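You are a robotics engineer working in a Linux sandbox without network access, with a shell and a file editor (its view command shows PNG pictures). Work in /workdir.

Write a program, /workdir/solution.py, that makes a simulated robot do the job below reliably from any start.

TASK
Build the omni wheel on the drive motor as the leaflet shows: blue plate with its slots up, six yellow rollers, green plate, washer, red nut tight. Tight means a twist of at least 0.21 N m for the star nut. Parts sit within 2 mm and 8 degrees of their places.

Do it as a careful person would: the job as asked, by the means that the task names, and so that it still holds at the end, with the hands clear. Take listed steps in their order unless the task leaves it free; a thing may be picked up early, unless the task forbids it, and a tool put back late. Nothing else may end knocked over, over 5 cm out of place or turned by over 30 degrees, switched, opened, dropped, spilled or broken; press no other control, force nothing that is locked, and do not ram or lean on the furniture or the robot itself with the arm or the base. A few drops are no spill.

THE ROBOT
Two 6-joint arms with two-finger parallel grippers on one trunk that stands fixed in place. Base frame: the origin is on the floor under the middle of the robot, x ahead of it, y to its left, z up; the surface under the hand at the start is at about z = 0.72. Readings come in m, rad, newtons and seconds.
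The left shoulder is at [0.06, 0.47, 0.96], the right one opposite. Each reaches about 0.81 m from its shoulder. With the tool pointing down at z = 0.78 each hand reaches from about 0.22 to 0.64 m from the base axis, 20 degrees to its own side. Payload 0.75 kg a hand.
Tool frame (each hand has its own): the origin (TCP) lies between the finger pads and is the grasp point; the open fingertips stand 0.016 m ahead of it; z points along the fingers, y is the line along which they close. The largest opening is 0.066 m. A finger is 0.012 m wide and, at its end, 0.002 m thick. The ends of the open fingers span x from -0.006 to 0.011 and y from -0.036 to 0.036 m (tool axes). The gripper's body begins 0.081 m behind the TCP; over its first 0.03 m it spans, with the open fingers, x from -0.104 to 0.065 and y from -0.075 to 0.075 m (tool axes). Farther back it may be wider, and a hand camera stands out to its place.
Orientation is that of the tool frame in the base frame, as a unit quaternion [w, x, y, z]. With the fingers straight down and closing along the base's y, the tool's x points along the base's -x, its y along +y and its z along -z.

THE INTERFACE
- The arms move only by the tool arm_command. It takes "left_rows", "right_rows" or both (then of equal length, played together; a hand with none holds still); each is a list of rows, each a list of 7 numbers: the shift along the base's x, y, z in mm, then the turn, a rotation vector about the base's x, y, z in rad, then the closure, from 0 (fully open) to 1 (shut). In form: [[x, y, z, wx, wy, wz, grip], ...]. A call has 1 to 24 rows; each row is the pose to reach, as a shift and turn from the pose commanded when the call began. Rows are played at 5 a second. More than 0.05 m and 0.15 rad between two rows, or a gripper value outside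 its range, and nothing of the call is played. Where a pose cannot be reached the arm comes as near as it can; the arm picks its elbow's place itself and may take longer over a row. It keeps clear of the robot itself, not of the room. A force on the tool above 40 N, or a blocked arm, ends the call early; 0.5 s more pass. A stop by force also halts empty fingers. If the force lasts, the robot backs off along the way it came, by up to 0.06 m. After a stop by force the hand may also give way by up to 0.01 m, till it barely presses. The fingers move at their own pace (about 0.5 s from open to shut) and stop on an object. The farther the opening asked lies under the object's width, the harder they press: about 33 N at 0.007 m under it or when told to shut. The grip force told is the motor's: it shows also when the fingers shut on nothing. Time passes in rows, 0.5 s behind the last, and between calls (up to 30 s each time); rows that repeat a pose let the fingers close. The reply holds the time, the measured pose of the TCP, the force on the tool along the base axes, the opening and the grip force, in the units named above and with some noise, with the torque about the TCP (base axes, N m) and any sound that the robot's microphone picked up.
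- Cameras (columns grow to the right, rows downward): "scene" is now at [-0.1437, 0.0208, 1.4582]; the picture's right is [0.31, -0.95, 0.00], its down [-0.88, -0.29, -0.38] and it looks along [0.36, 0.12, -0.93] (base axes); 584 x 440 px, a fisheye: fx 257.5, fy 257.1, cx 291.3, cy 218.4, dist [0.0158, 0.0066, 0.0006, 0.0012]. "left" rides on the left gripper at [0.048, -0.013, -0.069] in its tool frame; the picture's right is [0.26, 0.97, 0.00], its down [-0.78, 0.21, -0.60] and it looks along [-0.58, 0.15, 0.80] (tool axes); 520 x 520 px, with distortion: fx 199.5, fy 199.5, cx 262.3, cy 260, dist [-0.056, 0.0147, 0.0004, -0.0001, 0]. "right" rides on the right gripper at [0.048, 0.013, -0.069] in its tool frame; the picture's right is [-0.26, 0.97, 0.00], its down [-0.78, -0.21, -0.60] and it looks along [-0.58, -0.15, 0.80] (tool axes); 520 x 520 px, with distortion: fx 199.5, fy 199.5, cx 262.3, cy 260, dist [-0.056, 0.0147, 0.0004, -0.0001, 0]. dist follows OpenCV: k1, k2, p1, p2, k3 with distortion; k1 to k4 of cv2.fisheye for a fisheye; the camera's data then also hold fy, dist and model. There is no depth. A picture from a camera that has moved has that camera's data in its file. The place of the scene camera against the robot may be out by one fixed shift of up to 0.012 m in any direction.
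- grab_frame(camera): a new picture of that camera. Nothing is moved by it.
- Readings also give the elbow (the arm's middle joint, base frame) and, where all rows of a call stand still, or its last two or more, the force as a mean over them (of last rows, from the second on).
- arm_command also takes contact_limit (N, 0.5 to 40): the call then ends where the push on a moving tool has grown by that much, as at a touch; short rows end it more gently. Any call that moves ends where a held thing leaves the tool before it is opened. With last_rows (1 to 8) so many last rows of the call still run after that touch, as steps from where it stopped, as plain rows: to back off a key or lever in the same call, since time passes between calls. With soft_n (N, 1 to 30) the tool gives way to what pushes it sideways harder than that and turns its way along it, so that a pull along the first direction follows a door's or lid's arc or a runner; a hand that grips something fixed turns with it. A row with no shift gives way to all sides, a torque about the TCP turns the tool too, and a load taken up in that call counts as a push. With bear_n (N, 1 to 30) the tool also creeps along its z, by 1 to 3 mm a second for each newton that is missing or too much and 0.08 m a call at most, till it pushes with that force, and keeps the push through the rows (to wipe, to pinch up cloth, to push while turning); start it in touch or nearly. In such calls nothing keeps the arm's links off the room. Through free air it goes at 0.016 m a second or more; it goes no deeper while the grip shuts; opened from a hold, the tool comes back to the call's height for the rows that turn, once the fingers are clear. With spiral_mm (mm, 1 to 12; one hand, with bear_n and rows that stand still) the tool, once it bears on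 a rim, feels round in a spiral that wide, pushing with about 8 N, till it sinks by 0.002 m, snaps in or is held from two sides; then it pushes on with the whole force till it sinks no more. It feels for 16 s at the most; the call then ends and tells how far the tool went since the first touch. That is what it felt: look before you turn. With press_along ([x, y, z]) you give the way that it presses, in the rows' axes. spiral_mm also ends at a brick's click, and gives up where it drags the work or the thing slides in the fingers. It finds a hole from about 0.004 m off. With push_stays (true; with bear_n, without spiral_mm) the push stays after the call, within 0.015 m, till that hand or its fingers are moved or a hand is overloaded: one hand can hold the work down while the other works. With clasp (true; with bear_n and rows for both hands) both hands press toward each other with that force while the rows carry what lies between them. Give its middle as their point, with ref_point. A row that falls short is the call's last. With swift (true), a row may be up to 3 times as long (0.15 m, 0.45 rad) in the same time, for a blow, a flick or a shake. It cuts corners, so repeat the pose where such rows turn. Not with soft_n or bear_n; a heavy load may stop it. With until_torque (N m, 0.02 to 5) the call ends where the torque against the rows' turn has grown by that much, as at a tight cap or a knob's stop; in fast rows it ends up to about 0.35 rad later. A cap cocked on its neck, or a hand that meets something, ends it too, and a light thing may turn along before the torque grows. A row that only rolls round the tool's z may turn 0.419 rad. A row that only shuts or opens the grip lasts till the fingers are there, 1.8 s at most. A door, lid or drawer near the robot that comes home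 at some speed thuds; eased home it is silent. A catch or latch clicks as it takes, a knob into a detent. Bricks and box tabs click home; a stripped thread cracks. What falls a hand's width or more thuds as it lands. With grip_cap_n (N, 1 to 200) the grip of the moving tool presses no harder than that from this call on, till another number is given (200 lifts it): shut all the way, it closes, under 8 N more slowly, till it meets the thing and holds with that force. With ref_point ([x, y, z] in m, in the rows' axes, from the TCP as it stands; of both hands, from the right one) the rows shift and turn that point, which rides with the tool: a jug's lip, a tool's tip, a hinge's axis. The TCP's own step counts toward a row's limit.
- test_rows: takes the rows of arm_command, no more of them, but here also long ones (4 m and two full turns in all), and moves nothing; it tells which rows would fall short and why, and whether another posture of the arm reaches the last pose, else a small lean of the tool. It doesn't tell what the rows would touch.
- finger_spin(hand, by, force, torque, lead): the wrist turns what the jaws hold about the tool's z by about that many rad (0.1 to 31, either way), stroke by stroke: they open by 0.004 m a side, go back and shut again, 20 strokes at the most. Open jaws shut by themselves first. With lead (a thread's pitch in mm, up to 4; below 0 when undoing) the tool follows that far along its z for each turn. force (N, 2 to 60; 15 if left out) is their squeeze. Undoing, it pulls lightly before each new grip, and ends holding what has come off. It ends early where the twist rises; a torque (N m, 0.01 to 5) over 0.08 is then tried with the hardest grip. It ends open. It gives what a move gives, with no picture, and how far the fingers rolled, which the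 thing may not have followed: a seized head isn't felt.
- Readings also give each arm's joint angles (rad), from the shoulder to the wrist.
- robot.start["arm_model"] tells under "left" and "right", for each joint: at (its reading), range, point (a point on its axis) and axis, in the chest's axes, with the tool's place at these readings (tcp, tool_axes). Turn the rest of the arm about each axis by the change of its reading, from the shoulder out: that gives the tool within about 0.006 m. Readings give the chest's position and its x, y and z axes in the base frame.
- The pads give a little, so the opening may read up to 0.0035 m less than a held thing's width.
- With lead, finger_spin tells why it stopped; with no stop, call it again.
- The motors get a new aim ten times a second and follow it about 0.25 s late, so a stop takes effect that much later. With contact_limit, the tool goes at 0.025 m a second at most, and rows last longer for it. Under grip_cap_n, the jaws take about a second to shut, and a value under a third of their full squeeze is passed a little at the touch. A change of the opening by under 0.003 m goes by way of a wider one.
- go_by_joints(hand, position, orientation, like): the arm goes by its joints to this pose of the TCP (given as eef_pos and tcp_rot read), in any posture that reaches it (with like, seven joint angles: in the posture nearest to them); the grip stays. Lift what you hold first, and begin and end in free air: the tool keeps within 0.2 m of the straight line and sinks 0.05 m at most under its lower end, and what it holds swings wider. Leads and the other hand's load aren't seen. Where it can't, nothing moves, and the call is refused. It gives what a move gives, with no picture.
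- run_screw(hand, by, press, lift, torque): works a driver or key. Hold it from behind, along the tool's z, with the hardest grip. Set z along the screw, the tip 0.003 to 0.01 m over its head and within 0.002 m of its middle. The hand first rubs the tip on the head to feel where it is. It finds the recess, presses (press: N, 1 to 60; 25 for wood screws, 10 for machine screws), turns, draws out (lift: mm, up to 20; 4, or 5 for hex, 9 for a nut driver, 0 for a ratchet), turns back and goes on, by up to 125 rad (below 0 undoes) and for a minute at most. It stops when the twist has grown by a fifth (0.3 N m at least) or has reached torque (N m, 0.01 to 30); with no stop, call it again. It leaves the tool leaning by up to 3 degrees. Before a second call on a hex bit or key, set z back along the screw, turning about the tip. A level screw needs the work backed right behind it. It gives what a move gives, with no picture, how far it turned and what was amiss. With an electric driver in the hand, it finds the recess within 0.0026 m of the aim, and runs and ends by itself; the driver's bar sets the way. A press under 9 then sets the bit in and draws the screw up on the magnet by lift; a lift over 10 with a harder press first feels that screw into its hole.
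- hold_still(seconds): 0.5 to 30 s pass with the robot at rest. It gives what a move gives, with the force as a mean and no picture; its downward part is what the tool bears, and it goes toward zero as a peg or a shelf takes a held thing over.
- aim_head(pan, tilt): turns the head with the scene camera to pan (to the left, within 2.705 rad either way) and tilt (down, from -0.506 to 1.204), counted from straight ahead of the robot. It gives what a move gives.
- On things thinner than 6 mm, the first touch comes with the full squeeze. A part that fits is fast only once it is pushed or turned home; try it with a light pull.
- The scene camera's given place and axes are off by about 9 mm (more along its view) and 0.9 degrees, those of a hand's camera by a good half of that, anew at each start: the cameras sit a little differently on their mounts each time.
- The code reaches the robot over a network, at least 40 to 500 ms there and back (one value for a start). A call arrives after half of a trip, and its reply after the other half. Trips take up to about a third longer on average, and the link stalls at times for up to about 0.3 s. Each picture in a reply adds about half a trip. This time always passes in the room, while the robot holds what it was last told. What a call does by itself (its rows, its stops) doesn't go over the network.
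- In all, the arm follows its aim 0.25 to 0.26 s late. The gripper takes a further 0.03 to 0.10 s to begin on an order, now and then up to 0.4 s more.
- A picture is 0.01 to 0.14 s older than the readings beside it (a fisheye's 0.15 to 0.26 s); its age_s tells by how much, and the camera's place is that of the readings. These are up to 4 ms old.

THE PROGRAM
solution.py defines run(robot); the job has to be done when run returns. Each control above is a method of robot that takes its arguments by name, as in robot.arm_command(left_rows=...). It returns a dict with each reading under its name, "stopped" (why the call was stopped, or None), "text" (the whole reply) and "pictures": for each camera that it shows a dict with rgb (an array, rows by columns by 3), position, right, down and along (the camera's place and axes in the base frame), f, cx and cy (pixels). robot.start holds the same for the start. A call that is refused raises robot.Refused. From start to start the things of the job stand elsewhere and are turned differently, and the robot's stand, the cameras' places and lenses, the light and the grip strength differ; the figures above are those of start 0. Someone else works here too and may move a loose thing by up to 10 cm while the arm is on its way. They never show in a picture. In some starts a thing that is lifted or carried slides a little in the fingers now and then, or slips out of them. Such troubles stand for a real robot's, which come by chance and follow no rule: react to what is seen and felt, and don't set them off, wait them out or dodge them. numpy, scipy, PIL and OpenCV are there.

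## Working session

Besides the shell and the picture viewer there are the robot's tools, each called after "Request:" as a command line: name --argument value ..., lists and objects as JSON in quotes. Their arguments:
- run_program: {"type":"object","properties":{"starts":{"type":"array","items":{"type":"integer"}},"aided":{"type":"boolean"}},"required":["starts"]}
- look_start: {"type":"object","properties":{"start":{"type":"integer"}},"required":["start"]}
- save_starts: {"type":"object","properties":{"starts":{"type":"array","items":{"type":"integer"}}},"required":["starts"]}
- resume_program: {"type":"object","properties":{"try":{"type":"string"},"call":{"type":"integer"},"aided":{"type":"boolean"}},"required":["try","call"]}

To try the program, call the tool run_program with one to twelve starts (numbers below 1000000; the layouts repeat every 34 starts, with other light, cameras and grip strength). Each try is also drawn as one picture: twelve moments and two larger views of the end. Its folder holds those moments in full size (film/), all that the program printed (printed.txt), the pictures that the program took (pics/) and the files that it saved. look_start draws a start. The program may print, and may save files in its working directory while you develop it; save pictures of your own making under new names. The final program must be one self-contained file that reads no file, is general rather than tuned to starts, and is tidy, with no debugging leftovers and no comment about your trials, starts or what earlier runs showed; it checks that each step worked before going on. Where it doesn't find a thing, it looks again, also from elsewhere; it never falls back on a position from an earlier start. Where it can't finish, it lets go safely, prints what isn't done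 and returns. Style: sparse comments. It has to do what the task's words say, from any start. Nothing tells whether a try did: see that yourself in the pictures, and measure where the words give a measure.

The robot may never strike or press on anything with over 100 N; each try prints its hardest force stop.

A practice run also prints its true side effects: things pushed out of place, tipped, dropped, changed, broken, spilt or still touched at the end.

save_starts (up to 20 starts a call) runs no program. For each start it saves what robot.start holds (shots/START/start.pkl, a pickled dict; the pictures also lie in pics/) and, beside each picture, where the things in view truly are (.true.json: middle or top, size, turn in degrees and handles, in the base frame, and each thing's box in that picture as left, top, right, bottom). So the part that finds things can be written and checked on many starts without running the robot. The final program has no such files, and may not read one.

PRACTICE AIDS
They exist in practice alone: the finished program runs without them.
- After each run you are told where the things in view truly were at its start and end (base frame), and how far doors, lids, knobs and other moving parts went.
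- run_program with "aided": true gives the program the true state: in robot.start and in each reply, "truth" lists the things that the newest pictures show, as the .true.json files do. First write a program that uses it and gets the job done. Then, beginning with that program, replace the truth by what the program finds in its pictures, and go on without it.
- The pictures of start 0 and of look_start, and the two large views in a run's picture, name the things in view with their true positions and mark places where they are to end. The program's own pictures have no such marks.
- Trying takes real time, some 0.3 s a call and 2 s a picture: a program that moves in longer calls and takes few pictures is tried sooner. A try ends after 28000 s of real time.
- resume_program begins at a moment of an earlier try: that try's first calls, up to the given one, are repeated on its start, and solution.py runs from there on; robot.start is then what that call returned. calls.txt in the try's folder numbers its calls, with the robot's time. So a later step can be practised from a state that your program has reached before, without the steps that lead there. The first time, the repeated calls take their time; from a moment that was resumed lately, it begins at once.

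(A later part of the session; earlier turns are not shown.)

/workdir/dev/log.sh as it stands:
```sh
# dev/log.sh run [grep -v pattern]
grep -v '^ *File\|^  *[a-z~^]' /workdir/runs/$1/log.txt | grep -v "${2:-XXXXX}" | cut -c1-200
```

```bash
cd /workdir && cat src/k_job.py
```

```text
# ---------------------------------------------------------------- the job

HOVER = 38 * MM
RELAY = 25.0
# The twist that counts as tight, with some to spare for the noise of the readings.
FIRM = 0.33
WHEEL = Shape([lathe([(46, 77), (46, 98), (16, 107)], 12)], 1.0)
WHEEL_ROOM = Shape([lathe([(56, 66), (56, 112), (22, 145)], 12)], 1.0)
ORDER = (BLUE, ROLLER, GREEN, WASHER, NUT)


class Seat:
    """A place for a part: the pose T on a base thing, or in the base frame.

    Heights count in mm from there. The part touches nothing above the first of the stages, at the others
    the robot feels whether it still follows, and it may stop short by slack. The fingers stay above floor."""

    def __init__(self, kind, base, T, stages, slack=1.6, floor=-100, twins=None):
        self.kind, self.base, self.T, self.twins = kind, base, T, twins or kind.twins
        self.stages, self.slack, self.floor = np.array(stages) * MM, slack * MM, floor * MM
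        self.hover = self.stages[0] + 29 * MM
        self.part, self.tries = None, 0

    def place(self):
        return self.base.T @ self.T if self.base else self.T

    def tool(self, grip, up=0.0):
        """The tool's pose, grip being that in the part's frame."""
        place = self.place()
        T = place @ grip
        lowest = apply(T, TIP)[2] - TIP_HALF * abs(T[2, 0]) - 0.015 * abs(T[2, 1])
        return shifted(T, max(up, place[2, 3] + self.floor + 0.6 * MM - lowest) * UP)

    def holds(self, thing):
        d = min((gap(self.place() @ twin, thing.T) for twin in self.twins), key=lambda d: np.linalg.norm(d[3:]))
        L("sits", mmdeg(d), thing)
        wide, tilt = (3 * MM, 0.15) if self.kind is ROLLER else (2.2 * MM, 0.11)
        return (np.linalg.norm(d[:2]) < wide and d[2] < self.slack + 0.5 * MM
                and np.linalg.norm(d[3:5]) < tilt and abs(d[5]) < 0.3)


class Bench:
    """The table with all that is known to be on it, and the ways of getting about and looking."""

    def __init__(self, robot):
        self.robot = robot
        self.arms = [Arm(robot, name) for name in HANDS]
        self.gauge = Gauge(self.arms)
        self.motor = self.active = self.clear = self.head_view = None
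        self.beside = pose(-BESIDE_LEAFLET)
        self.head_shift = np.zeros(3)
        self.margin = 0.025
        self.loose, self.seats, self.leads = [], [], {}
        self.missing = False

    def room(self):
        return pose(np.r_[self.motor.T[:2, 3], TABLE], rz(heading(self.motor.T[:3, 0])))

    def leaflet(self):
        return self.room() @ self.beside

    def obstacles(self, *without):
        things = [(t.kind.shape, t.T) for t in self.gauge.things if not t.holder and t not in without]
        return [(WALL, self.room()), (DECK, pose()), (STAND, self.leaflet())] + things

    def hand(self, arm, margin=0.0):
        load = (arm.held.kind, arm.held.T) if arm.held else ()
        return Hand(arm.opening, margin + self.margin + 6 * MM * min(arm.knocks, 2), *load)

    @staticmethod
    def home(arm):
        return arm.chain.ik(pose((0.27, arm.chain.shoulder[1], 1.0), facing(0)))

    def travel(self, arm, q):
        if self.active is not arm:
            self.park()
        self.active = arm
        router = Router(arm.true, arm.q, q, self.hand(arm), self.obstacles())
        way, pace = router.plain(), 0.04
        if way is None:
            way, pace = router.winding(), 0.01
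        if way is None:
            raise Trouble("there is no clear way")
        self.clear = None
        arm.follow([s for a, b in zip(way, way[1:]) for s in arm.divide(a, b, pace)], settle=2)
        self.clear = arm.tool()[2, 3]

    def park(self):
        if self.active:
            self.travel(self.active, self.home(self.active))
        self.active = None

    def nearest(self, p):
        return min(self.arms, key=lambda arm: max(np.linalg.norm((p - arm.true.shoulder)[:2]), 0.55)
                   - 0.02 * (arm is self.active))

    def picture(self, arm):
        return self.gauge.take(arm, self.robot.grab_frame(camera=arm.name)["pictures"][arm.name])

    def look_at(self, arm, p, distance=0.11, swing=0.0):
        """A picture of the point p, taken about that far from the fingers."""
        toward = heading(p - arm.true.shoulder)
        for yaws, farther in (([swing], 0), ([swing / 2], 0), ([0, -0.5, 0.5], 0), ([0, -0.5, 0.5], 0.04), ([0], 0.1)):
            turns = [facing(toward + yaw, lean) for yaw in yaws for lean in np.arange(0, 1.01, 0.125)]
            poses = [pose(p - R[:, 2] * (distance + farther), R) for R in turns]
            _, i = easiest(arm, poses, self.hand(arm, 0.01), self.obstacles(), most_lean=1.05)
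            if i is not None:
                self.travel(arm, arm.angles(poses[i]))
                return self.picture(arm)
        raise Trouble("a place is out of sight")

    def head_picture(self):
        self.park()
        self.head_view = View(self.robot.grab_frame(camera="scene")["pictures"]["scene"])
        self.head_view.T = shifted(self.head_view.T, self.head_shift)
        return self.head_view

    def survey(self):
        """Finds the leaflet and the motor beside it, roughly."""
        for pan, tilt in ((0, 0.9), (0.25, 0.8), (-0.25, 1.0)):
            self.robot.aim_head(pan=pan, tilt=tilt)
            leaflet, score = find_leaflet(self.head_picture())
            if score > 0.3:
                break
        else:
            raise Hopeless("the leaflet and the motor are not in sight")
        self.correct_head((TABLE - leaflet[2, 3]) * UP)
        self.motor = Thing(MOTOR, pose(find_motor(self.head_view, shifted(leaflet, self.head_shift))))
        self.gauge.expect(self.motor, [16, 16, 2, 2, 2, 15])

    def correct_head(self, shift):
        self.head_shift = self.head_shift + shift
        self.head_view.T = shifted(self.head_view.T, shift)

    def note_leads(self, strength=0.45):
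        """Notes where parts seem to lie in the head's last picture."""
        hidden = [(STAND_ROOM, self.leaflet()), (WHEEL_ROOM, self.room())]
        for kind in (BLUE, ROLLER, GREEN, NUT):
            self.leads[kind] = sightings(self.head_view, kind, self.room(), hidden, strength)
        L("leads", {kind.name: len(p) for kind, p in self.leads.items()})

    def tune(self, arm):
        """Learns an arm's errors from looks at the motor and at its own fingers.

        Gives the pictures that show the motor, posed in the motor's frame, or none if that didn't work."""
        shots, views = [self.gauge.take(arm, self.robot.start["pictures"][arm.name])], []
        for distance, swing in ((0.15, 0.0), (0.11, 0.8), (0.11, -0.8), (0.2, 0.4), (0.2, -0.4), (0.13, 0.0)):
            guess = self.motor.T
            try:
                view = self.look_at(arm, guess[:3, 3] + 0.06 * UP, distance, swing)
            except Trouble:
                continue
            shots.append(view)
            if self.gauge.measure(view, self.motor, 0.66, askew=True):
                views.append((view, inv(self.motor.T) @ view.T))
                self.correct_head((self.motor.T - guess)[:3, 3] * [1, 1, 0])
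            if len(views) > 2 and self.gauge.find_fingers(shots, 0.93):
                break
        else:
            if len(views) < 2 or not self.gauge.find_fingers(shots, 0.75):
                return []
        for view, T in views:
            view.T = T
        return [view for view, _ in views]

    def retune(self):
        for arm in sorted(self.arms, key=lambda arm: arm is not self.active):
            self.gauge.distrust(arm)
            arm.jaws(arm.WIDE)
            self.tune(arm)

    def begin(self):
        for arm in self.arms:
            arm.pin(arm.q + [0, -0.15, 0.12, 0, 0.03, 0])
            arm.follow(arm.divide(arm.q, self.home(arm), 0.045), False)
        self.survey()
        views = {arm: self.tune(arm) for arm in self.arms}
        self.arms = [arm for arm in self.arms if views[arm]]
        if not self.arms:
            raise Hopeless("the motor can't be made out")
        self.beside = place_leaflet(sum(views.values(), []), self.beside)
        self.margin = 0.0
        self.note_leads()
        L("motor", self.motor, "leaflet", self.leaflet()[:2, 3], heading(self.leaflet()[:3, 0]) / DEG, len(self.arms))

    def drop(self, thing):
        self.gauge.forget(thing)
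        self.loose = [t for t in self.loose if t is not thing]
        for seat in self.seats:
            if seat.part is thing:
                seat.part = None

    def lose(self, thing):
        """Gives a thing up as missing; it will be looked for around where it was."""
        p = thing.place()[:3, 3]
        self.drop(thing)
        self.leads.setdefault(thing.kind, []).insert(0, np.r_[p[:2], TABLE + 0.01])
        self.missing |= np.linalg.norm((p - self.motor.T[:3, 3])[:2]) < 0.07

    def lying(self, kind):
        return [t for t in self.loose if t.kind is kind]

    def overlaps(self, thing):
        others = [t for t in self.gauge.things if t is not thing and not t.holder]
        return any(np.linalg.norm((t.T - thing.T)[:3, 3]) < min(t.kind.radius, thing.kind.radius)
                   for t in others if t.kind is thing.kind or not self.aloft(t))

    @staticmethod
    def aloft(thing):
        return thing.T[2, 3] > TABLE + 0.05

    def spot(self, view, wanted, tumbled=False):
        """Takes in the loose parts that a hand's picture shows well; the wanted kind may lie tilted."""
        for thing in self.loose:
            if self.gauge.in_sight(view, thing) > 0.7 and not self.gauge.track(view, thing):
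                self.drop(thing)
        for kind in (BLUE, GREEN, NUT, ROLLER, WASHER):
            if kind is not WASHER:
                hidden = [(view.fingers, view.arm.tool()), (STAND_ROOM, self.leaflet())] + self.obstacles()[3:]
                points = sightings(view, kind, self.room(), hidden)
            elif wanted in (BLUE, WASHER):
                points = washer_sightings(view, self.room())
            else:
                continue
            for p in points:
                if kind is ROLLER or not self.lying(kind):
                    self.identify(view, kind, p, tumbled and kind is wanted)

    def identify(self, view, kind, p, tumbled):
        sight = p - view.T[:3, 3]
        thing = Thing(kind, pose(p + (kind.rest - kind.height / 2) * UP))
        if np.linalg.norm(sight) > 0.33 or self.overlaps(thing):
            return
        lean = 150 if tumbled else 120 if kind is ROLLER else 30
        self.gauge.expect(thing, [3, 3, 3, lean, lean, 200], (0.025 if tumbled else 0.011) * sight / sight[2])
        share = 0.65 if kind.colour else 0.8
        if (self.gauge.measure(view, thing, share, turns=kind.tumbles if tumbled else kind.turns)
                and self.gauge.in_sight(view, thing, 0) > 0.45 and not self.overlaps(thing)
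                and not (kind is WASHER and is_wooden(view, thing.T))):
            self.gauge.level(thing)
            self.loose.append(thing)
            L("spotted", thing)
        else:
            self.gauge.forget(thing)

    def inspect(self, p, kind, distance=0.12, swing=0.0, tumbled=False):
        arm = self.nearest(p)
        arm.jaws(arm.WIDE)
        with suppress(Trouble):
            self.spot(self.look_at(arm, p, distance, swing), kind, tumbled)

    def look_at_wheel(self, swing):
        p = self.motor.T[:3, 3] + HUB_TOP * UP
        arm = self.nearest(p)
        arm.jaws(arm.WIDE)
        view = self.look_at(arm, p, 0.075, swing)
        self.gauge.measure(view, self.motor, 0.45)
        return view

    def scan(self, seats):
        """Looks for a missing part on or near these seats."""
        kind = seats[0].kind
        for swing in (0.7, -0.7):
            view = self.look_at_wheel(swing)
            for seat in seats:
                for tumbled in (False, True):
                    self.identify(view, kind, seat.place()[:3, 3] + (kind.height / 2 - kind.rest) * UP, tumbled)
        self.missing = False

    def follow_leads(self, kind, wanted, swings=(0.0,)):
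        leads = self.leads.setdefault(kind, [])
        while leads and len(self.lying(kind)) < wanted:
            p = leads.pop(0)
            for swing in swings:
                if all(np.linalg.norm((t.T[:3, 3] - p)[:2]) > 0.02 for t in self.lying(kind)):
                    self.inspect(p, kind, 0.12, swing, swing != 0)

    def search(self, seats):
        """Looks for loose parts for these seats, ever more widely as long as none is known."""
        kind, wanted = seats[0].kind, len(seats)
        if self.missing:
            self.scan(seats)
        self.follow_leads(kind, wanted)
        for strength in (0.45, 0.15):
            if not self.lying(kind) and kind.colour:
                self.head_picture()
                self.note_leads(strength)
                self.follow_leads(kind, wanted, (0.0, 0.7, -0.7))
        around = [(0.09, -0.05), (-0.08, -0.06), (-0.08, 0.06), (0.09, 0.05)]
        sweep = around + [(x, y) for y in (-0.17, -0.3) for x in (-0.1, 0.09)] + [(-0.11, y) for y in (0.17, 0.31, 0.45)]
        for tumbled in (False, True):
            for p in sweep:
                if self.lying(kind):
                    return
                self.inspect(apply(self.room(), (*p, 0)), kind, 0.16, 0.5 * tumbled, tumbled)
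        if not self.lying(kind):
            raise Hopeless(f"no {kind.name} is to be seen")


class Job(Bench):
    def __init__(self, robot):
        super().__init__(robot)
        self.setbacks, self.blocked, self.trim, self.pinches = [], [], {}, {}
        self.plan = None
        self.fails = 0
        self.tight = False

    # ------------------------------------------------------------ planning

    def taking(self, arm, thing, grip, wheel=False):
        """The strain of a grip on a thing, and the best pose of the tool for it in the thing's frame."""
        obstacles = self.obstacles(thing) + [(WHEEL, self.room())] * wheel
        if grip is PINCH:
            room, T, self.pinches[arm, thing] = pinch(arm, thing.T, obstacles, HOVER, self.pinches.get((arm, thing)))
            L("pinch", arm.name, round(room / MM, 1), self.pinches[arm, thing])
            return (14 - room / MM, inv(thing.T) @ T) if room > -3 * MM else (np.inf, None)
        ways = [twin @ grip.T for twin in thing.kind.twins]
        strain, i = easiest(arm, [thing.T @ T for T in ways], Hand(grip.opening), obstacles, HOVER, 52 * DEG, True)
        return strain + grip.skew, None if i is None else ways[i]

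    def best_take(self, thing, wheel=False):
        """The least strain with which a thing can be taken, and the arm and the grip for it."""
        def ways(grips):
            return [(self.taking(arm, thing, grip, wheel)[0] + self.dislike(arm, grip, thing.T[:3, 3]), arm, grip)
                    for arm in self.arms for grip in grips]

        found = ways(thing.kind.grips)
        if thing.kind is ROLLER and not wheel and min(way[0] for way in found) > 14:
            self.pinches = {key: start for key, start in self.pinches.items() if key[1] is not thing}
< truncated lines 330-533 >
...w_base(view, seat)
        return self.gauge.track(view, thing)

    def review_base(self, view, seat):
        """Measures the blue plate anew, which has some play on the shaft."""
        if seat.base and seat.kind is ROLLER:
            self.gauge.track(view, seat.base)
        elif seat.base and seat.kind is GREEN:
            self.gauge.loosen(seat.base, [0.3, 0.3, 0.1, 5, 5, 20])
            self.gauge.measure(view, seat.base, 0.5)

    def set_aside(self, arm, seats):
        thing = arm.held
        seat, twin = self.stopover(arm, seats)
        self.blocked.append((seat.T[:3, 3], 0.0))
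        self.lower(arm, seat, twin)
        self.blocked.pop()
        if not self.let_go(arm, seat):
            self.lose(thing)

    def enter(self, thing, seats):
        """Counts a part as built if it sits on one of the seats."""
        for seat in seats:
            if seat.part is None and np.linalg.norm((seat.place() - thing.T)[:3, 3]) < 0.012 and seat.holds(thing):
                seat.part = thing
                self.loose.remove(thing)
                return True
        return False

    def put(self, arm, seat, twin):
        thing = arm.held
        self.lower(arm, seat, twin)
        seen = self.let_go(arm, seat)
        for swing in (0.8, -0.8):
            if seen and self.enter(thing, [seat]):
                return
            self.gauge.loosen(thing, [1, 1, 2, 40, 40, 40])
            view = self.look_at_wheel(swing)
            self.review_base(view, seat)
            seen |= self.gauge.track(view, thing)
            # A roller among others may show too little of its outline, but it was felt to go in.
            seen |= thing.kind is ROLLER and swing < 0 and bool(self.gauge.shows(view, thing))
        if not seen:
            self.lose(thing)
        if not (seen and self.enter(thing, [seat])):
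            raise Trouble(f"the {thing.kind.name} doesn't sit right")

    def check_rollers(self, closely):
        """Makes sure that all rollers still lie in their slots, or that each lies right."""
        doubts = {seat: 0 for seat in self.seats if seat.kind is ROLLER}
        for swing in (0.7, -0.7, 0):
            if doubts:
                view = self.look_at_wheel(swing)
                self.review_base(view, next(iter(doubts)))
            for seat in list(doubts):
                right = self.gauge.shows(view, seat.part)
                if right and closely:
                    right = seat.holds(seat.part) if self.gauge.track(view, seat.part) else None
                L("roller", self.seats.index(seat), right)
                if right:
                    del doubts[seat]
                elif right is not None:
                    doubts[seat] += 1
        amiss = [seat for seat, count in doubts.items() if count > 1]
        for seat in amiss:
            self.lose(seat.part)
        if amiss:
            raise Trouble("a roller has left its slots")

    def step(self, seats):
        """Takes one part a step nearer to one of these empty seats."""
        arm, kind = self.active, seats[0].kind
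        if not (arm and arm.held):
            if kind is GREEN and not any(map(self.aloft, self.lying(kind))):
                self.check_rollers(seats[0].tries > 2)
            if kind is BLUE and seats[0].tries > 2 and not any(map(self.aloft, self.lying(kind))):
                self.retune()
            self.search(seats)
            if any(self.enter(thing, seats) for thing in self.lying(kind)):
                return
            arm, thing, grip, self.plan = self.choose(self.lying(kind), seats)
            L("plan", arm.name, thing, (list(kind.grips) + [PINCH]).index(grip), seats.index(self.plan))
            self.fetch(arm, thing, grip)
            L("checkpoint", self)
        if arm.grip.final and self.fails % 4 < 3:
            for seat in sorted(seats, key=lambda s: s is not self.plan):
                _, twin = self.placing(arm, seat, arm.grip, inv(arm.held.T))
                if twin is not None:
                    return self.put(arm, seat, twin)
        self.set_aside(arm, seats)
        raise Trouble(f"the {kind.name} has to be gripped anew")

    def look_behind(self):
        """Finds the parts that lie close around the motor or behind it."""
        spots = [apply(self.room(), (0.085, y, 0)) for y in (-0.04, 0.04)]
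        for p in sorted(spots, key=lambda p: self.nearest(p) is not self.active):
            self.inspect(p, BLUE, 0.14)
        for kind, leads in self.leads.items():
            for p in leads:
                known = any(np.linalg.norm((t.T[:3, 3] - p)[:2]) < 0.02 for t in self.lying(kind))
                if self.in_shadow(p) and kind is not BLUE and not known:
                    self.inspect(p, kind)

    def in_shadow(self, p):
        """Whether the wheel may be in the way of a hand that reaches for that point."""
        x, y, _ = apply(inv(self.room()), p)
        return x > -0.07 and abs(y) < 0.09 + 0.6 * max(x, 0)

    def clear_way(self):
        """Sets aside one of the parts that would be hard to get at beside the wheel; says whether there was one."""
        arm = self.active
        if not (arm and arm.held):
            hard = []
            for thing in self.loose:
                if thing.kind is not BLUE and self.in_shadow(thing.T[:3, 3]):
                    later, now = self.best_take(thing, True), self.best_take(thing)
                    L("shadow", thing, round(now[0], 1), round(later[0], 1))
                    if now[0] + 4 < later[0]:
                        hard.append((*now, thing))
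            if not hard:
                return False
            _, arm, grip, thing = min(hard, key=lambda way: way[0])
            L("plan", arm.name, thing, (list(thing.kind.grips) + [PINCH]).index(grip), "aside")
            self.fetch(arm, thing, grip)
        plate = Thing(BLUE, self.seats_for(BLUE)[0].place())
        self.set_aside(arm, self.seats_for(arm.held.kind, plate))
        return True

    def recover(self):
        """Gets the hand clear after a step that went wrong."""
        arm = self.active
        if arm is None:
            return
        arm.rest()
        if arm.held and arm.opening < arm.grip.width - 5 * MM:
            self.lose(arm.held)
            arm.held = None
        if not arm.held and arm.closure == 1:
            arm.jaws(arm.opening + 13 * MM)
        if self.clear and self.clear - arm.tool()[2, 3] > 8 * MM:
            arm.glide(pose(np.r_[arm.tool()[:2, 3], self.clear], arm.tool()[:3, :3]), free=False)

    def persist(self, action):
        """Repeats an action till it goes through."""
        for self.fails in range(14):
            try:
                if self.fails:
                    self.recover()
                L("checkpoint", self)
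                return action()
            except (Trouble, self.robot.Refused) as trouble:
                L("trouble", trouble)
                reason = trouble
        raise Hopeless(reason)

    def seats_for(self, kind, plate=None):
        if kind is BLUE:
            return [Seat(kind, self.motor, pose(BLUE_TOP * UP, rz(SIXTH / 2)), (25.7, 18, 9, -0.5), 2)]
        if kind is ROLLER:
            pocket = pose((POCKET, 0, -AXLE_DEPTH), rz(np.pi / 2))
            return [Seat(kind, plate, twin @ pocket, (12.5, 6, -0.3), floor=AXLE_DEPTH / MM) for twin in BLUE.twins]
        if kind is GREEN:
            return [Seat(kind, plate, pose(0.4 * MM * UP), (17.1, 10, 4, -0.7))]
        if kind is WASHER:
            return [Seat(kind, self.motor, pose(HUB_TOP * UP), (20.2, 12, 3), 7, floor=0)]
        return [Seat(kind, self.motor, pose(NUT_START * UP), (8, 1, -1.5), 2.5, twins=WASHER.twins)]

    def advance(self):
        """Does the next step of the leaflet."""
        for kind in ORDER:
            if all(seat.kind is not kind for seat in self.seats):
                self.seats += self.seats_for(kind, self.seats and self.seats[0].part)
            empty = [seat for seat in self.seats if seat.kind is kind and seat.part is None]
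            if empty:
                return self.step(empty)
        self.tighten()

    # ------------------------------------------------------------ tightening

    def sweep(self, nut):
        """The arm and the grip for turning the nut, the yaw at which a stroke ends, and its greatest length."""
        best = (np.inf, None)
        for arm in self.arms:
            yaws = heading(nut.T[:3, 3] - arm.true.shoulder) + np.arange(-9, 10) * 12 * DEG
            for grip in (grip for grip in NUT.grips if grip.final):
                strain = [easiest(arm, [pose(nut.T[:3, 3], rz(yaw)) @ grip.T], Hand(grip.opening),
                                  self.obstacles(nut), HOVER)[0] for yaw in yaws]
                for steps, extra in ((6, 3.0), (11, 0.0)):
                    worst = ndimage.maximum_filter1d(strain, steps + 1, mode="constant", cval=np.inf, origin=-((steps + 1) // 2))
                    total = worst.min() + extra + self.dislike(arm, grip, nut.T[:3, 3])
                    if total < best[0]:
                        best = (total, (arm, grip, yaws[worst.argmin()], steps * 12 * DEG))
        if best[1] is None:
            raise Hopeless("there is no room to turn the nut")
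        L("strokes", best[0], best[1][0].name, NUT.grips.index(best[1][1]), best[1][2] / DEG, best[1][3] / DEG)
        return best[1]

    def about_nut(self, T, angle, sink=0.0):
        axis = pose(self.seats[-1].part.T[:3, 3])
        return axis @ pose(-sink * UP, rz(angle)) @ inv(axis) @ T

    def swing(self, arm, T, angle, pace, sink=0.0, **options):
        """Turns the tool about the nut's axis, from the pose T on."""
        shares = np.linspace(0, 1, 2 + int(abs(angle) / pace))[1:]
        arm.follow([arm.angles(self.about_nut(T, angle * s, sink * s)) for s in shares], False, **options)

    @staticmethod
    def twist(arm):
        return arm.reply[arm.name + "_ft_torque"][2]

    def firm_up(self, arm, idle):
        """Turns on in small steps; says whether the twist has risen enough above the idle one."""
        start, opening = arm.tool(), arm.opening
        path = [arm.angles(self.about_nut(start, -a * DEG)) for a in range(3, 40, 3)]
        arm.follow(path[:1], False)
        for a, b in zip(path, path[1:]):
            arm.send([arm.sent + b - a] * 4)
            L("firm", round(gap(start, arm.tool())[5] / DEG, 1), self.twist(arm), arm.opening, arm.reply[arm.name + "_wrist_force"])
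            if self.twist(arm) > idle + FIRM:
                return True
            if arm.opening > opening + 1.2 * MM:
                # The fingers begin to ride up the lobes.
                return self.twist(arm) > idle + 0.8 * FIRM
        return False

    def tighten(self):
        nut, cover = self.seats[-1].part, self.seats[-3].part
        arm, grip, end, room = self.sweep(nut)

        def length():
            return room - (end + room - heading(nut.T[:3, 0])) % SIXTH

        def start():
            return pose(nut.T[:3, 3], rz(end + length())) @ grip.T

        def height():
            return nut.T[2, 3] - cover.T[2, 3] - GREEN.height - WASHER.height

        self.setbacks.append((arm, grip, nut.T[:3, 3]))
        self.close_in(arm, nut, grip, lambda: inv(nut.T) @ start())
        heights, twists, met, askew, alarm = [], [0.12], False, 0, 0.15
        while len(heights) < 90:
            heights.append(height())
            stalled = len(heights) > 5 and heights[-6] - height() < 0.6 * MM
            self.squeeze(arm, NUT, grip)
            before, wanted, firm = arm.tool(), length(), False
            if met or (stalled and height() < 1.5 * MM):
                firm = self.firm_up(arm, np.median(twists))
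                # The joints' friction alone may stop a stroke.
                met, alarm = False, min(alarm + 0.04 * met, 0.31)
            else:
                try:
                    self.swing(arm, before, -wanted, 0.11, (4 if stalled else 1) * MM, until_torque=alarm)
                    twists.append(self.twist(arm))
                    met = twists[-1] > np.median(twists) + 0.15
                    firm = twists[-1] > np.median(twists) + 1.7 * FIRM
                except Interrupted:
                    met = True
            turned = gap(before, arm.tool())[5]
            L("stroke", len(heights), round(wanted / DEG), round(turned / DEG, 1), "height", round(height() / MM, 2), arm.opening,
              arm.reply[arm.name + "_ft_torque"], arm.reply[arm.name + "_wrist_force"], met, firm)
            if firm and height() > 2 * MM:
                # Stiff so high up, the nut has gone on askew.
                askew += 1
                if askew > 3:
                    raise Hopeless("the nut binds before it is down")
                self.swing(arm, arm.tool(), room - wanted - turned, 0.11)
                turned, firm = gap(before, arm.tool())[5], False
            arm.jaws(grip.opening)
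            nut.T = nudged(nut.T, np.array([0, 0, turned * PITCH / (2 * np.pi), 0, 0, turned]))
            if firm:
                self.tight = True
                return
            self.wind_back(arm, start())
            view = self.picture(arm)
            self.gauge.measure(view, cover, 0.45)
            self.gauge.loosen(nut, [0.1, 0.1, 0.2, 3, 3, 60])
            if not self.gauge.measure(view, nut, 0.45):
                raise Trouble("the nut can't be made out")
            L("miss", mmdeg(gap(arm.tool(), start())), nut)
            if abs(gap(arm.tool(), start())[5]) > 0.08:
                self.wind_back(arm, start())
            for _ in range(2):
                if np.linalg.norm(apply(start(), TIP) - apply(arm.tool(), TIP)) > 1.2 * MM:
                    arm.slide(apply(start(), TIP), TIP, 0.1, False)
            if len(heights) % 6 == 5:
                L("checkpoint", self)
        raise Hopeless("the nut doesn't come tight")

    def wind_back(self, arm, T):
        """Swings the open fingers round the nut to the pose T."""
        angle = gap(arm.tool(), T)[5]
        self.swing(arm, self.about_nut(T, -angle), angle, 0.13)

    # ------------------------------------------------------------ the whole

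    def assemble(self):
        for _ in range(8):
            if self.seats or not self.persist(self.clear_way):
                break
        for _ in range(30):
            if not self.tight:
                self.persist(self.advance)

    def build(self):
        self.begin()
        self.look_behind()
        self.assemble()

    def withdraw(self):
        """Sets down what is held and takes the hands clear."""
        self.recover()
        if self.active and self.active.held:
            self.set_aside(self.active, [])
        self.park()

    def undone(self):
        built = [seat.kind for seat in self.seats if seat.part]
        names = [kind.name + "s" * (kind is ROLLER) for kind in ORDER if built.count(kind) < (6 if kind is ROLLER else 1)]
        return ", ".join(names + ["tightening"])
```

```bash
cd /workdir && sed -n 328,535p src/k_job.py
```

```text
        if thing.kind is ROLLER and not wheel and min(way[0] for way in found) > 14:
            self.pinches = {key: start for key, start in self.pinches.items() if key[1] is not thing}
            found += ways([PINCH])
        return min(found, key=lambda way: way[0])

    def placing(self, arm, seat, grip, held):
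        """The same for setting down a part on which the tool has the pose held; gives the part's turn.

        A roller may go in a little tilted, which lengthens the reach."""
        hand, obstacles, best = Hand(grip.width + 5 * MM), self.obstacles(seat.base), (np.inf, None)
        for tilt in (0, 4, -4, 8, -8) if seat.base and seat.kind is ROLLER else (0,):
            if best[0] > abs(tilt) + 2:
                twins = [pose(R=ry(tilt * DEG)) @ twin for twin in seat.twins]
                strain, i = easiest(arm, [seat.tool(twin @ held) for twin in twins], hand, obstacles, seat.hover)
                if strain + abs(tilt) < best[0]:
                    best = (strain + abs(tilt), twins[i])
        return best

    def dislike(self, arm, grip, p):
        """Extra strain for what has gone wrong at that place before."""
        return sum(1.5 + 3 * (g is grip) for a, g, at in self.setbacks if a is arm and np.linalg.norm(at - p) < 0.015)

    def choose(self, things, seats):
        """The arm, thing, grip and seat to go on with."""
        kind = things[0].kind
        best = np.full((len(things), len(seats)), 1e3)
        ways = {}
        for arm in self.arms:
            for grip in kind.grips:
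                take = [self.taking(arm, t, grip)[0] + self.dislike(arm, grip, t.T[:3, 3]) for t in things]
                if min(take) == np.inf:
                    continue
                put = [self.placing(arm, seat, grip, grip.T)[0] if grip.final else np.inf for seat in seats]
                strain = np.add.outer(take, np.minimum(put, RELAY)) + 0.3 * (arm is not self.active)
                ways.update({(i, j): (arm, things[i], grip, seats[j]) for i, j in np.argwhere(strain < best)})
                best = np.minimum(best, strain)
        pairs = [pair for pair in zip(*linear_sum_assignment(best)) if pair in ways]
        L("choose", best.round(1).tolist())
        if not pairs:
            for thing in things:
                strain, arm, grip = self.best_take(thing)
                if strain < np.inf:
                    return arm, thing, grip, seats[0]
            for thing in things:
                self.lose(thing)
            raise Trouble(f"the {kind.name} is out of reach")

        def urgency(pair):
            arm, thing, _, seat = ways[pair]
            far = np.linalg.norm(seat.place()[:3, 3] - arm.true.shoulder)
            return self.aloft(thing), best[pair] < RELAY, arm is self.active, far

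        return ways[max(pairs, key=urgency)]

    def free_spots(self, kind, arms):
        """Bare places on the table with room for a part, those handiest for the arms first."""
        X, free = bare_table(self.head_view, self.room())
        for p, radius in [(t.T[:3, 3], t.kind.radius) for t in self.gauge.things if not t.holder] + self.blocked:
            free = np.minimum(free, np.linalg.norm((X - p)[:, :2], axis=1) - radius)
        free = np.minimum(free, STAND.depth(apply(inv(self.leaflet()), X))) - kind.radius
        cost = sum(np.maximum(np.linalg.norm((X - arm.true.shoulder)[:, :2], axis=1), 0.53) for arm in arms)
        cost = np.where((free > 0.004) & on_table(self.room(), X, 0.045), cost - 4 * np.minimum(free, 0.025), np.inf)
        while cost.min() < np.inf:
            p = X[cost.argmin()]
            cost[np.linalg.norm(X - p, axis=1) < 0.03] = np.inf
            yield p

    def stopover(self, arm, seats):
        """A place on the table for the part in the hand, from which it can be taken to one of the seats."""
        kind = arm.held.kind
        onward = [(min([np.inf] + [self.placing(other, seat, grip, grip.T)[0] for seat in seats]), other, grip)
                  for other in self.arms for grip in kind.grips if grip.final]
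        onward = sorted((way for way in onward if way[0] < np.inf), key=lambda way: way[0])
        best = (np.inf, None, None)
        # A part that has swung round in the fingers may have to be set down on its edge.
        for turns in (kind.turns[::2], kind.tumbles):
            for n, p in enumerate(islice(self.free_spots(kind, [arm] + [way[1] for way in onward[:1]]), 60)):
                for R in rot(turns):
                    tilt = np.hypot(*R[:2, 2])
                    up = kind.rest + kind.radius * tilt
                    seat = Seat(kind, None, pose(p + up * UP, R), (9, 3, -1.5), 6, -up / MM)
                    put, twin = self.placing(arm, seat, arm.grip, inv(arm.held.T))
                    put += 6 * tilt
                    total = put + (RELAY if onward else 0)
                    for strain, other, grip in onward:
                        if put + strain + 1 < min(total, best[0]):
                            lying = Thing(kind, pose(p + kind.rest * UP, rz(heading(R[:, 0]))))
                            total = min(total, put + strain + self.taking(other, lying, grip, not self.seats)[0])
                    best = min(best, (total, seat, twin), key=lambda b: b[0])
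                if best[0] < 5 + 0.6 * n:
                    break
            if best[1]:
                L("stopover", best[0], n, best[1].T[:3, 3])
                return best[1:]
        raise Hopeless(f"there is no place to set the {kind.name} down")

    # ------------------------------------------------------------ handling

    def close_in(self, arm, thing, grip, choice):
        """Brings the open fingers around a thing; choice() gives the tool's pose in its frame."""
        arm.jaws(grip.opening)
        for looks in range(5):
            way = choice()
            if way is None:
                raise Trouble(f"the {thing.kind.name} can't be gripped that way")
            above = shifted(thing.T @ way, HOVER * UP)
            if np.abs(gap(arm.tool(), above) / np.repeat([0.005, 0.2], 3)).max() > 1 or arm.adrift:
                self.travel(arm, arm.angles(above))
                self.gauge.loosen(thing, [1.5, 1.5, 2.5, 20, 20, 30])
            elif looks:
                break
            self.look_for(arm, thing)

        def aim(up):
            return shifted(thing.T @ way, (up + self.trim.get((arm, grip), 0)) * UP)

        arm.land(lambda: aim(2 * MM), TIP, grip.depth / MM + 2, lambda: self.look_for(arm, thing), 1.0 * MM)
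        arm.slide(apply(aim(0), TIP), TIP, 0.1, False)

    def squeeze(self, arm, kind, grip):
        arm.jaws(0)
        L("closed", arm.opening, arm.squeeze)
        if not -5 * MM < arm.opening - grip.width < 2 * MM:
            # Too wide a grip has met something lower down, too narrow a one has passed over the part.
            trim = self.trim.get((arm, grip), 0) + np.sign(arm.opening - grip.width) * MM
            self.trim[arm, grip] = np.clip(trim, -1 * MM, 2 * MM)
            arm.jaws(max(grip.opening, arm.opening + 10 * MM))
            raise Trouble(f"the grip on the {kind.name} failed")

    def fetch(self, arm, thing, grip):
        self.setbacks.append((arm, grip, thing.T[:3, 3]))
        self.close_in(arm, thing, grip, lambda: self.taking(arm, thing, grip)[1])
        self.squeeze(arm, thing.kind, grip)
        self.setbacks.pop()
        self.drop(thing)
        thing.T = inv(arm.tool()) @ thing.T
        thing.T[1, 3] = 0
        thing.holder, arm.held, arm.grip = arm, thing, grip
        self.gauge.expect(thing, [1, 0.4, 1, 30, 60, 30])
        arm.glide(shifted(arm.tool(), HOVER * UP), free=False)
        self.look_down(arm)

    def look_for(self, arm, thing):
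        if not self.gauge.track(self.picture(arm), thing):
            self.lose(thing)
            raise Trouble(f"the {thing.kind.name} is no longer where it was")
        self.gauge.level(thing)
        L("seen", thing)

    def look_down(self, arm, seat=None):
        """Measures the part in the hand and what it is to go on."""
        view = self.picture(arm)
        if not self.gauge.track(view, arm.held) and (seat is None or seat.base):
            raise Trouble(f"the {arm.held.kind.name} can't be made out in the hand")
        L("held", mmdeg(min((gap(pose(), arm.held.T @ w @ arm.grip.T) for w in arm.held.kind.twins), key=lambda d: np.linalg.norm(d[3:]))), arm.held)
        if seat and seat.base:
            self.gauge.measure(view, self.motor, 0.45)
            self.review_base(view, seat)

    def lower(self, arm, seat, twin):
        """Takes the part in the hand down to its seat."""
        thing = arm.held
        # The pictures tell least along the line of sight, so further tries vary the aim that way.
        sight = unit((seat.tool(twin @ inv(thing.T)) @ self.gauge.lens[arm.name])[:3, 2] * [1, 1, 0])
        vary = (0, 1.2, -1.2, 0, 2.2, -2.2)[seat.tries % 6] * MM * sight

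        def aim(up):
            return shifted(seat.tool(twin @ inv(thing.T), up), vary)

        def height():
            return thing.place()[2, 3] - apply(aim(0), thing.T[:3, 3])[2]

        self.travel(arm, arm.angles(aim(seat.hover)))
        self.look_down(arm, seat)
        seat.tries += 1
        arm.land(lambda: aim(seat.stages[0]), thing.T[:3, 3], 8, lambda: self.look_down(arm, seat),
                 (0.65 if seat.base else 2) * MM)
        for up in seat.stages[1:]:
            enough = max(up + 2.5 * MM, seat.slack) if up > seat.stages[-1] else seat.slack
            for push in range(3):
                arm.slide(apply(aim(up), thing.T[:3, 3]), thing.T[:3, 3], 0.2, False)
                if height() > enough and seat.base and (push or height() > up + 3.5 * MM):
                    L("wiggle", height() / MM)
                    arm.wiggle()
                    L("wiggled", height() / MM)
                if height() < enough or (push and height() > up + 3.5 * MM):
                    break
            if height() > enough:
                L("down", height() / MM)
                arm.relax()
                raise Trouble(f"the {thing.kind.name} doesn't go down")
        L("down", height() / MM)

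    def let_go(self, arm, seat):
        """Releases the part in the hand and rises; says whether it is then seen about there."""
        thing = arm.held
        arm.jaws(arm.grip.width + 5 * MM)
        thing.T, thing.holder, arm.held = thing.place(), None, None
        if seat.base:
            thing.T = pose(np.r_[thing.T[:2, 3], seat.place()[2, 3]], rz(heading(thing.T[:3, 0])))
        self.gauge.tie(thing, seat.base or self.motor, [1, 1, 2, 30, 30, 40])
        self.loose.append(thing)
        arm.glide(shifted(arm.tool(), seat.hover * UP), free=False)
        arm.jaws(arm.WIDE)
        view = self.picture(arm)
        self.review_base(view, seat)
        return self.gauge.track(view, thing)
```

```bash
cd /workdir && sh dev/log.sh 023_start64 "fit#\|follow\|slide\|checkpoint\|seen\|gate\|landed\| held " | awk '/washer/{f=1} f' | tail -150
```

```text
 371   699 spotted washer@[397.2, -105.3, 740.7] yaw -0.3 tilt 0.1 | err [2.2, 4.7, -0.3] yaw -0.0 tilt 0
 371   699 choose [[5.6]]
 371   699 plan left washer@[397.2, -105.3, 740.7] yaw -0.3 tilt 0.1 | err [2.2, 4.7, -0.3] yaw -0.0 tilt 0 6 0
 381   713 closed 0.0234 33.6
 405   748 wiggle 18.906514669285833
 406   753 wiggled 16.548012802131584
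 407   755 wiggle 16.630631851144773
 408   760 wiggled 11.615880175034453
 409   762 wiggle 10.425411428014563
 410   767 wiggled 4.592322783106062
 410   767 down 4.592322783106062
 418   780 sits [-3.6, 4.9, 4.9, -8.0, 4.3, -0.7] washer@[449.6, 173.7, 832.8] yaw 75.0 tilt 9.1 | err [-13.4, -6.3, 8.8] yaw -0.0 tilt 48
 418   780 trouble the washer doesn't sit right
 419   782 sits [-3.6, 4.9, 4.9, -8.0, 4.3, -0.7] washer@[449.6, 173.7, 832.8] yaw 75.0 tilt 9.1 | err [-13.4, -6.3, 8.8] yaw -0.0 tilt 48
 419   782 choose [[3.1]]
 419   782 plan left washer@[449.6, 173.7, 832.8] yaw 75.0 tilt 9.1 | err [-13.4, -6.3, 8.8] yaw -0.0 tilt 48 2 0
 440   814 closed 0.0062 33.3
 441   815 trouble the grip on the washer failed
 443   818 choose [[4.6]]
 443   818 plan left washer@[443.9, 169.5, 835.9] yaw 75.4 tilt 0.5 | err [-19.1, -10.5, 11.9] yaw -0.0 tilt 48 1 0
 446   828 trouble the washer is no longer where it was
 453   846 spotted washer@[449.0, 168.7, 828.0] yaw -5.6 tilt 47.2 | err [-14.0, -11.3, 4.0] yaw -0.0 tilt 48
 453   846 sits [-5.4, -1.6, 0.8, -42.4, 21.0, 1.8] washer@[449.0, 168.7, 828.0] yaw -5.6 tilt 47.2 | err [-14.0, -11.3, 4.0] yaw -0.0 tilt 48
 453   846 choose [[7.3]]
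 453   846 plan left washer@[449.0, 168.7, 828.0] yaw -5.6 tilt 47.2 | err [-14.0, -11.3, 4.0] yaw -0.0 tilt 48 7 0
 474   881 trouble the washer is no longer where it was
 479   889 spotted washer@[444.1, 167.0, 842.3] yaw -1.8 tilt 0.1 | err [-18.9, -13.0, 18.3] yaw -0.0 tilt 47
 481   895 choose [[7.6]]
 481   895 plan left washer@[444.3, 166.9, 841.7] yaw -1.9 tilt 0.1 | err [-18.7, -13.1, 17.7] yaw 0.0 tilt 47 0 0
 493   918 closed 0.0073 32.8
 494   919 trouble the grip on the washer failed
 496   922 choose [[7.7]]
 496   922 plan left washer@[457.0, 170.7, 841.9] yaw 1.0 tilt 0.0 | err [-6.0, -9.3, 17.9] yaw 0.0 tilt 47 3 0
 510   946 closed 0.0001 24.3
 511   948 trouble the grip on the washer failed
 513   951 choose [[9.3]]
 513   951 plan left washer@[443.2, 163.4, 836.1] yaw 2.0 tilt 0.9 | err [-19.8, -16.6, 12.1] yaw -0.0 tilt 47 3 0
 521   963 closed 0.0058 33.2
 522   965 trouble the grip on the washer failed
 524   968 sits [-9.9, -4.0, 5.4, -0.0, -0.7, 2.0] washer@[444.1, 164.5, 833.2] yaw 2.4 tilt 0.7 | err [-18.9, -15.5, 9.2] yaw -0.0 tilt 47
 524   968 choose [[11.2]]
 524   968 plan left washer@[444.1, 164.5, 833.2] yaw 2.4 tilt 0.7 | err [-18.9, -15.5, 9.2] yaw -0.0 tilt 47 4 0
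 532   981 closed 0.0055 33.3
 533   983 trouble the grip on the washer failed
 535   986 sits [-10.2, -2.7, 3.6, 0.1, -0.7, 2.6] washer@[443.8, 165.7, 831.5] yaw 3.1 tilt 0.7 | err [-19.2, -14.3, 7.5] yaw 0.0 tilt 47
 535   986 choose [[13.1]]
 535   986 plan left washer@[443.8, 165.7, 831.5] yaw 3.1 tilt 0.7 | err [-19.2, -14.3, 7.5] yaw 0.0 tilt 47 5 0
 544  1000 closed 0.0 23.1
 545  1002 trouble the grip on the washer failed
 547  1005 choose [[15.0]]
 547  1005 plan left washer@[439.7, 164.2, 832.6] yaw 3.8 tilt 0.2 | err [-23.3, -15.8, 8.6] yaw -0.0 tilt 47 6 0
 555  1018 closed 0.0 26.2
 556  1019 trouble the grip on the washer failed
 558  1022 choose [[17.6]]
 558  1022 plan left washer@[441.7, 166.9, 829.5] yaw 4.3 tilt 0.5 | err [-21.3, -13.1, 5.5] yaw 0.0 tilt 47 8 0
 566  1035 closed 0.0001 25.5
 567  1036 trouble the grip on the washer failed
 569  1040 sits [-11.7, -0.3, -0.5, 0.2, -0.7, 4.0] washer@[442.2, 168.2, 827.4] yaw 4.5 tilt 0.7 | err [-20.8, -11.8, 3.4] yaw 0.0 tilt 47
 569  1040 choose [[19.7]]
 569  1040 plan left washer@[442.2, 168.2, 827.4] yaw 4.5 tilt 0.7 | err [-20.8, -11.8, 3.4] yaw 0.0 tilt 47 2 0
 582  1061 closed 0.0002 25.8
 583  1062 trouble the grip on the washer failed
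 585  1065 choose [[21.0]]
 585  1065 plan left washer@[442.4, 175.7, 836.2] yaw 3.7 tilt 0.4 | err [-20.6, -4.3, 12.2] yaw 0.0 tilt 47 1 0
 603  1092 closed 0.0 26.6
 604  1094 trouble the grip on the washer failed
 604  1094 Traceback (most recent call last):
<run_path>._Stop: cap
```

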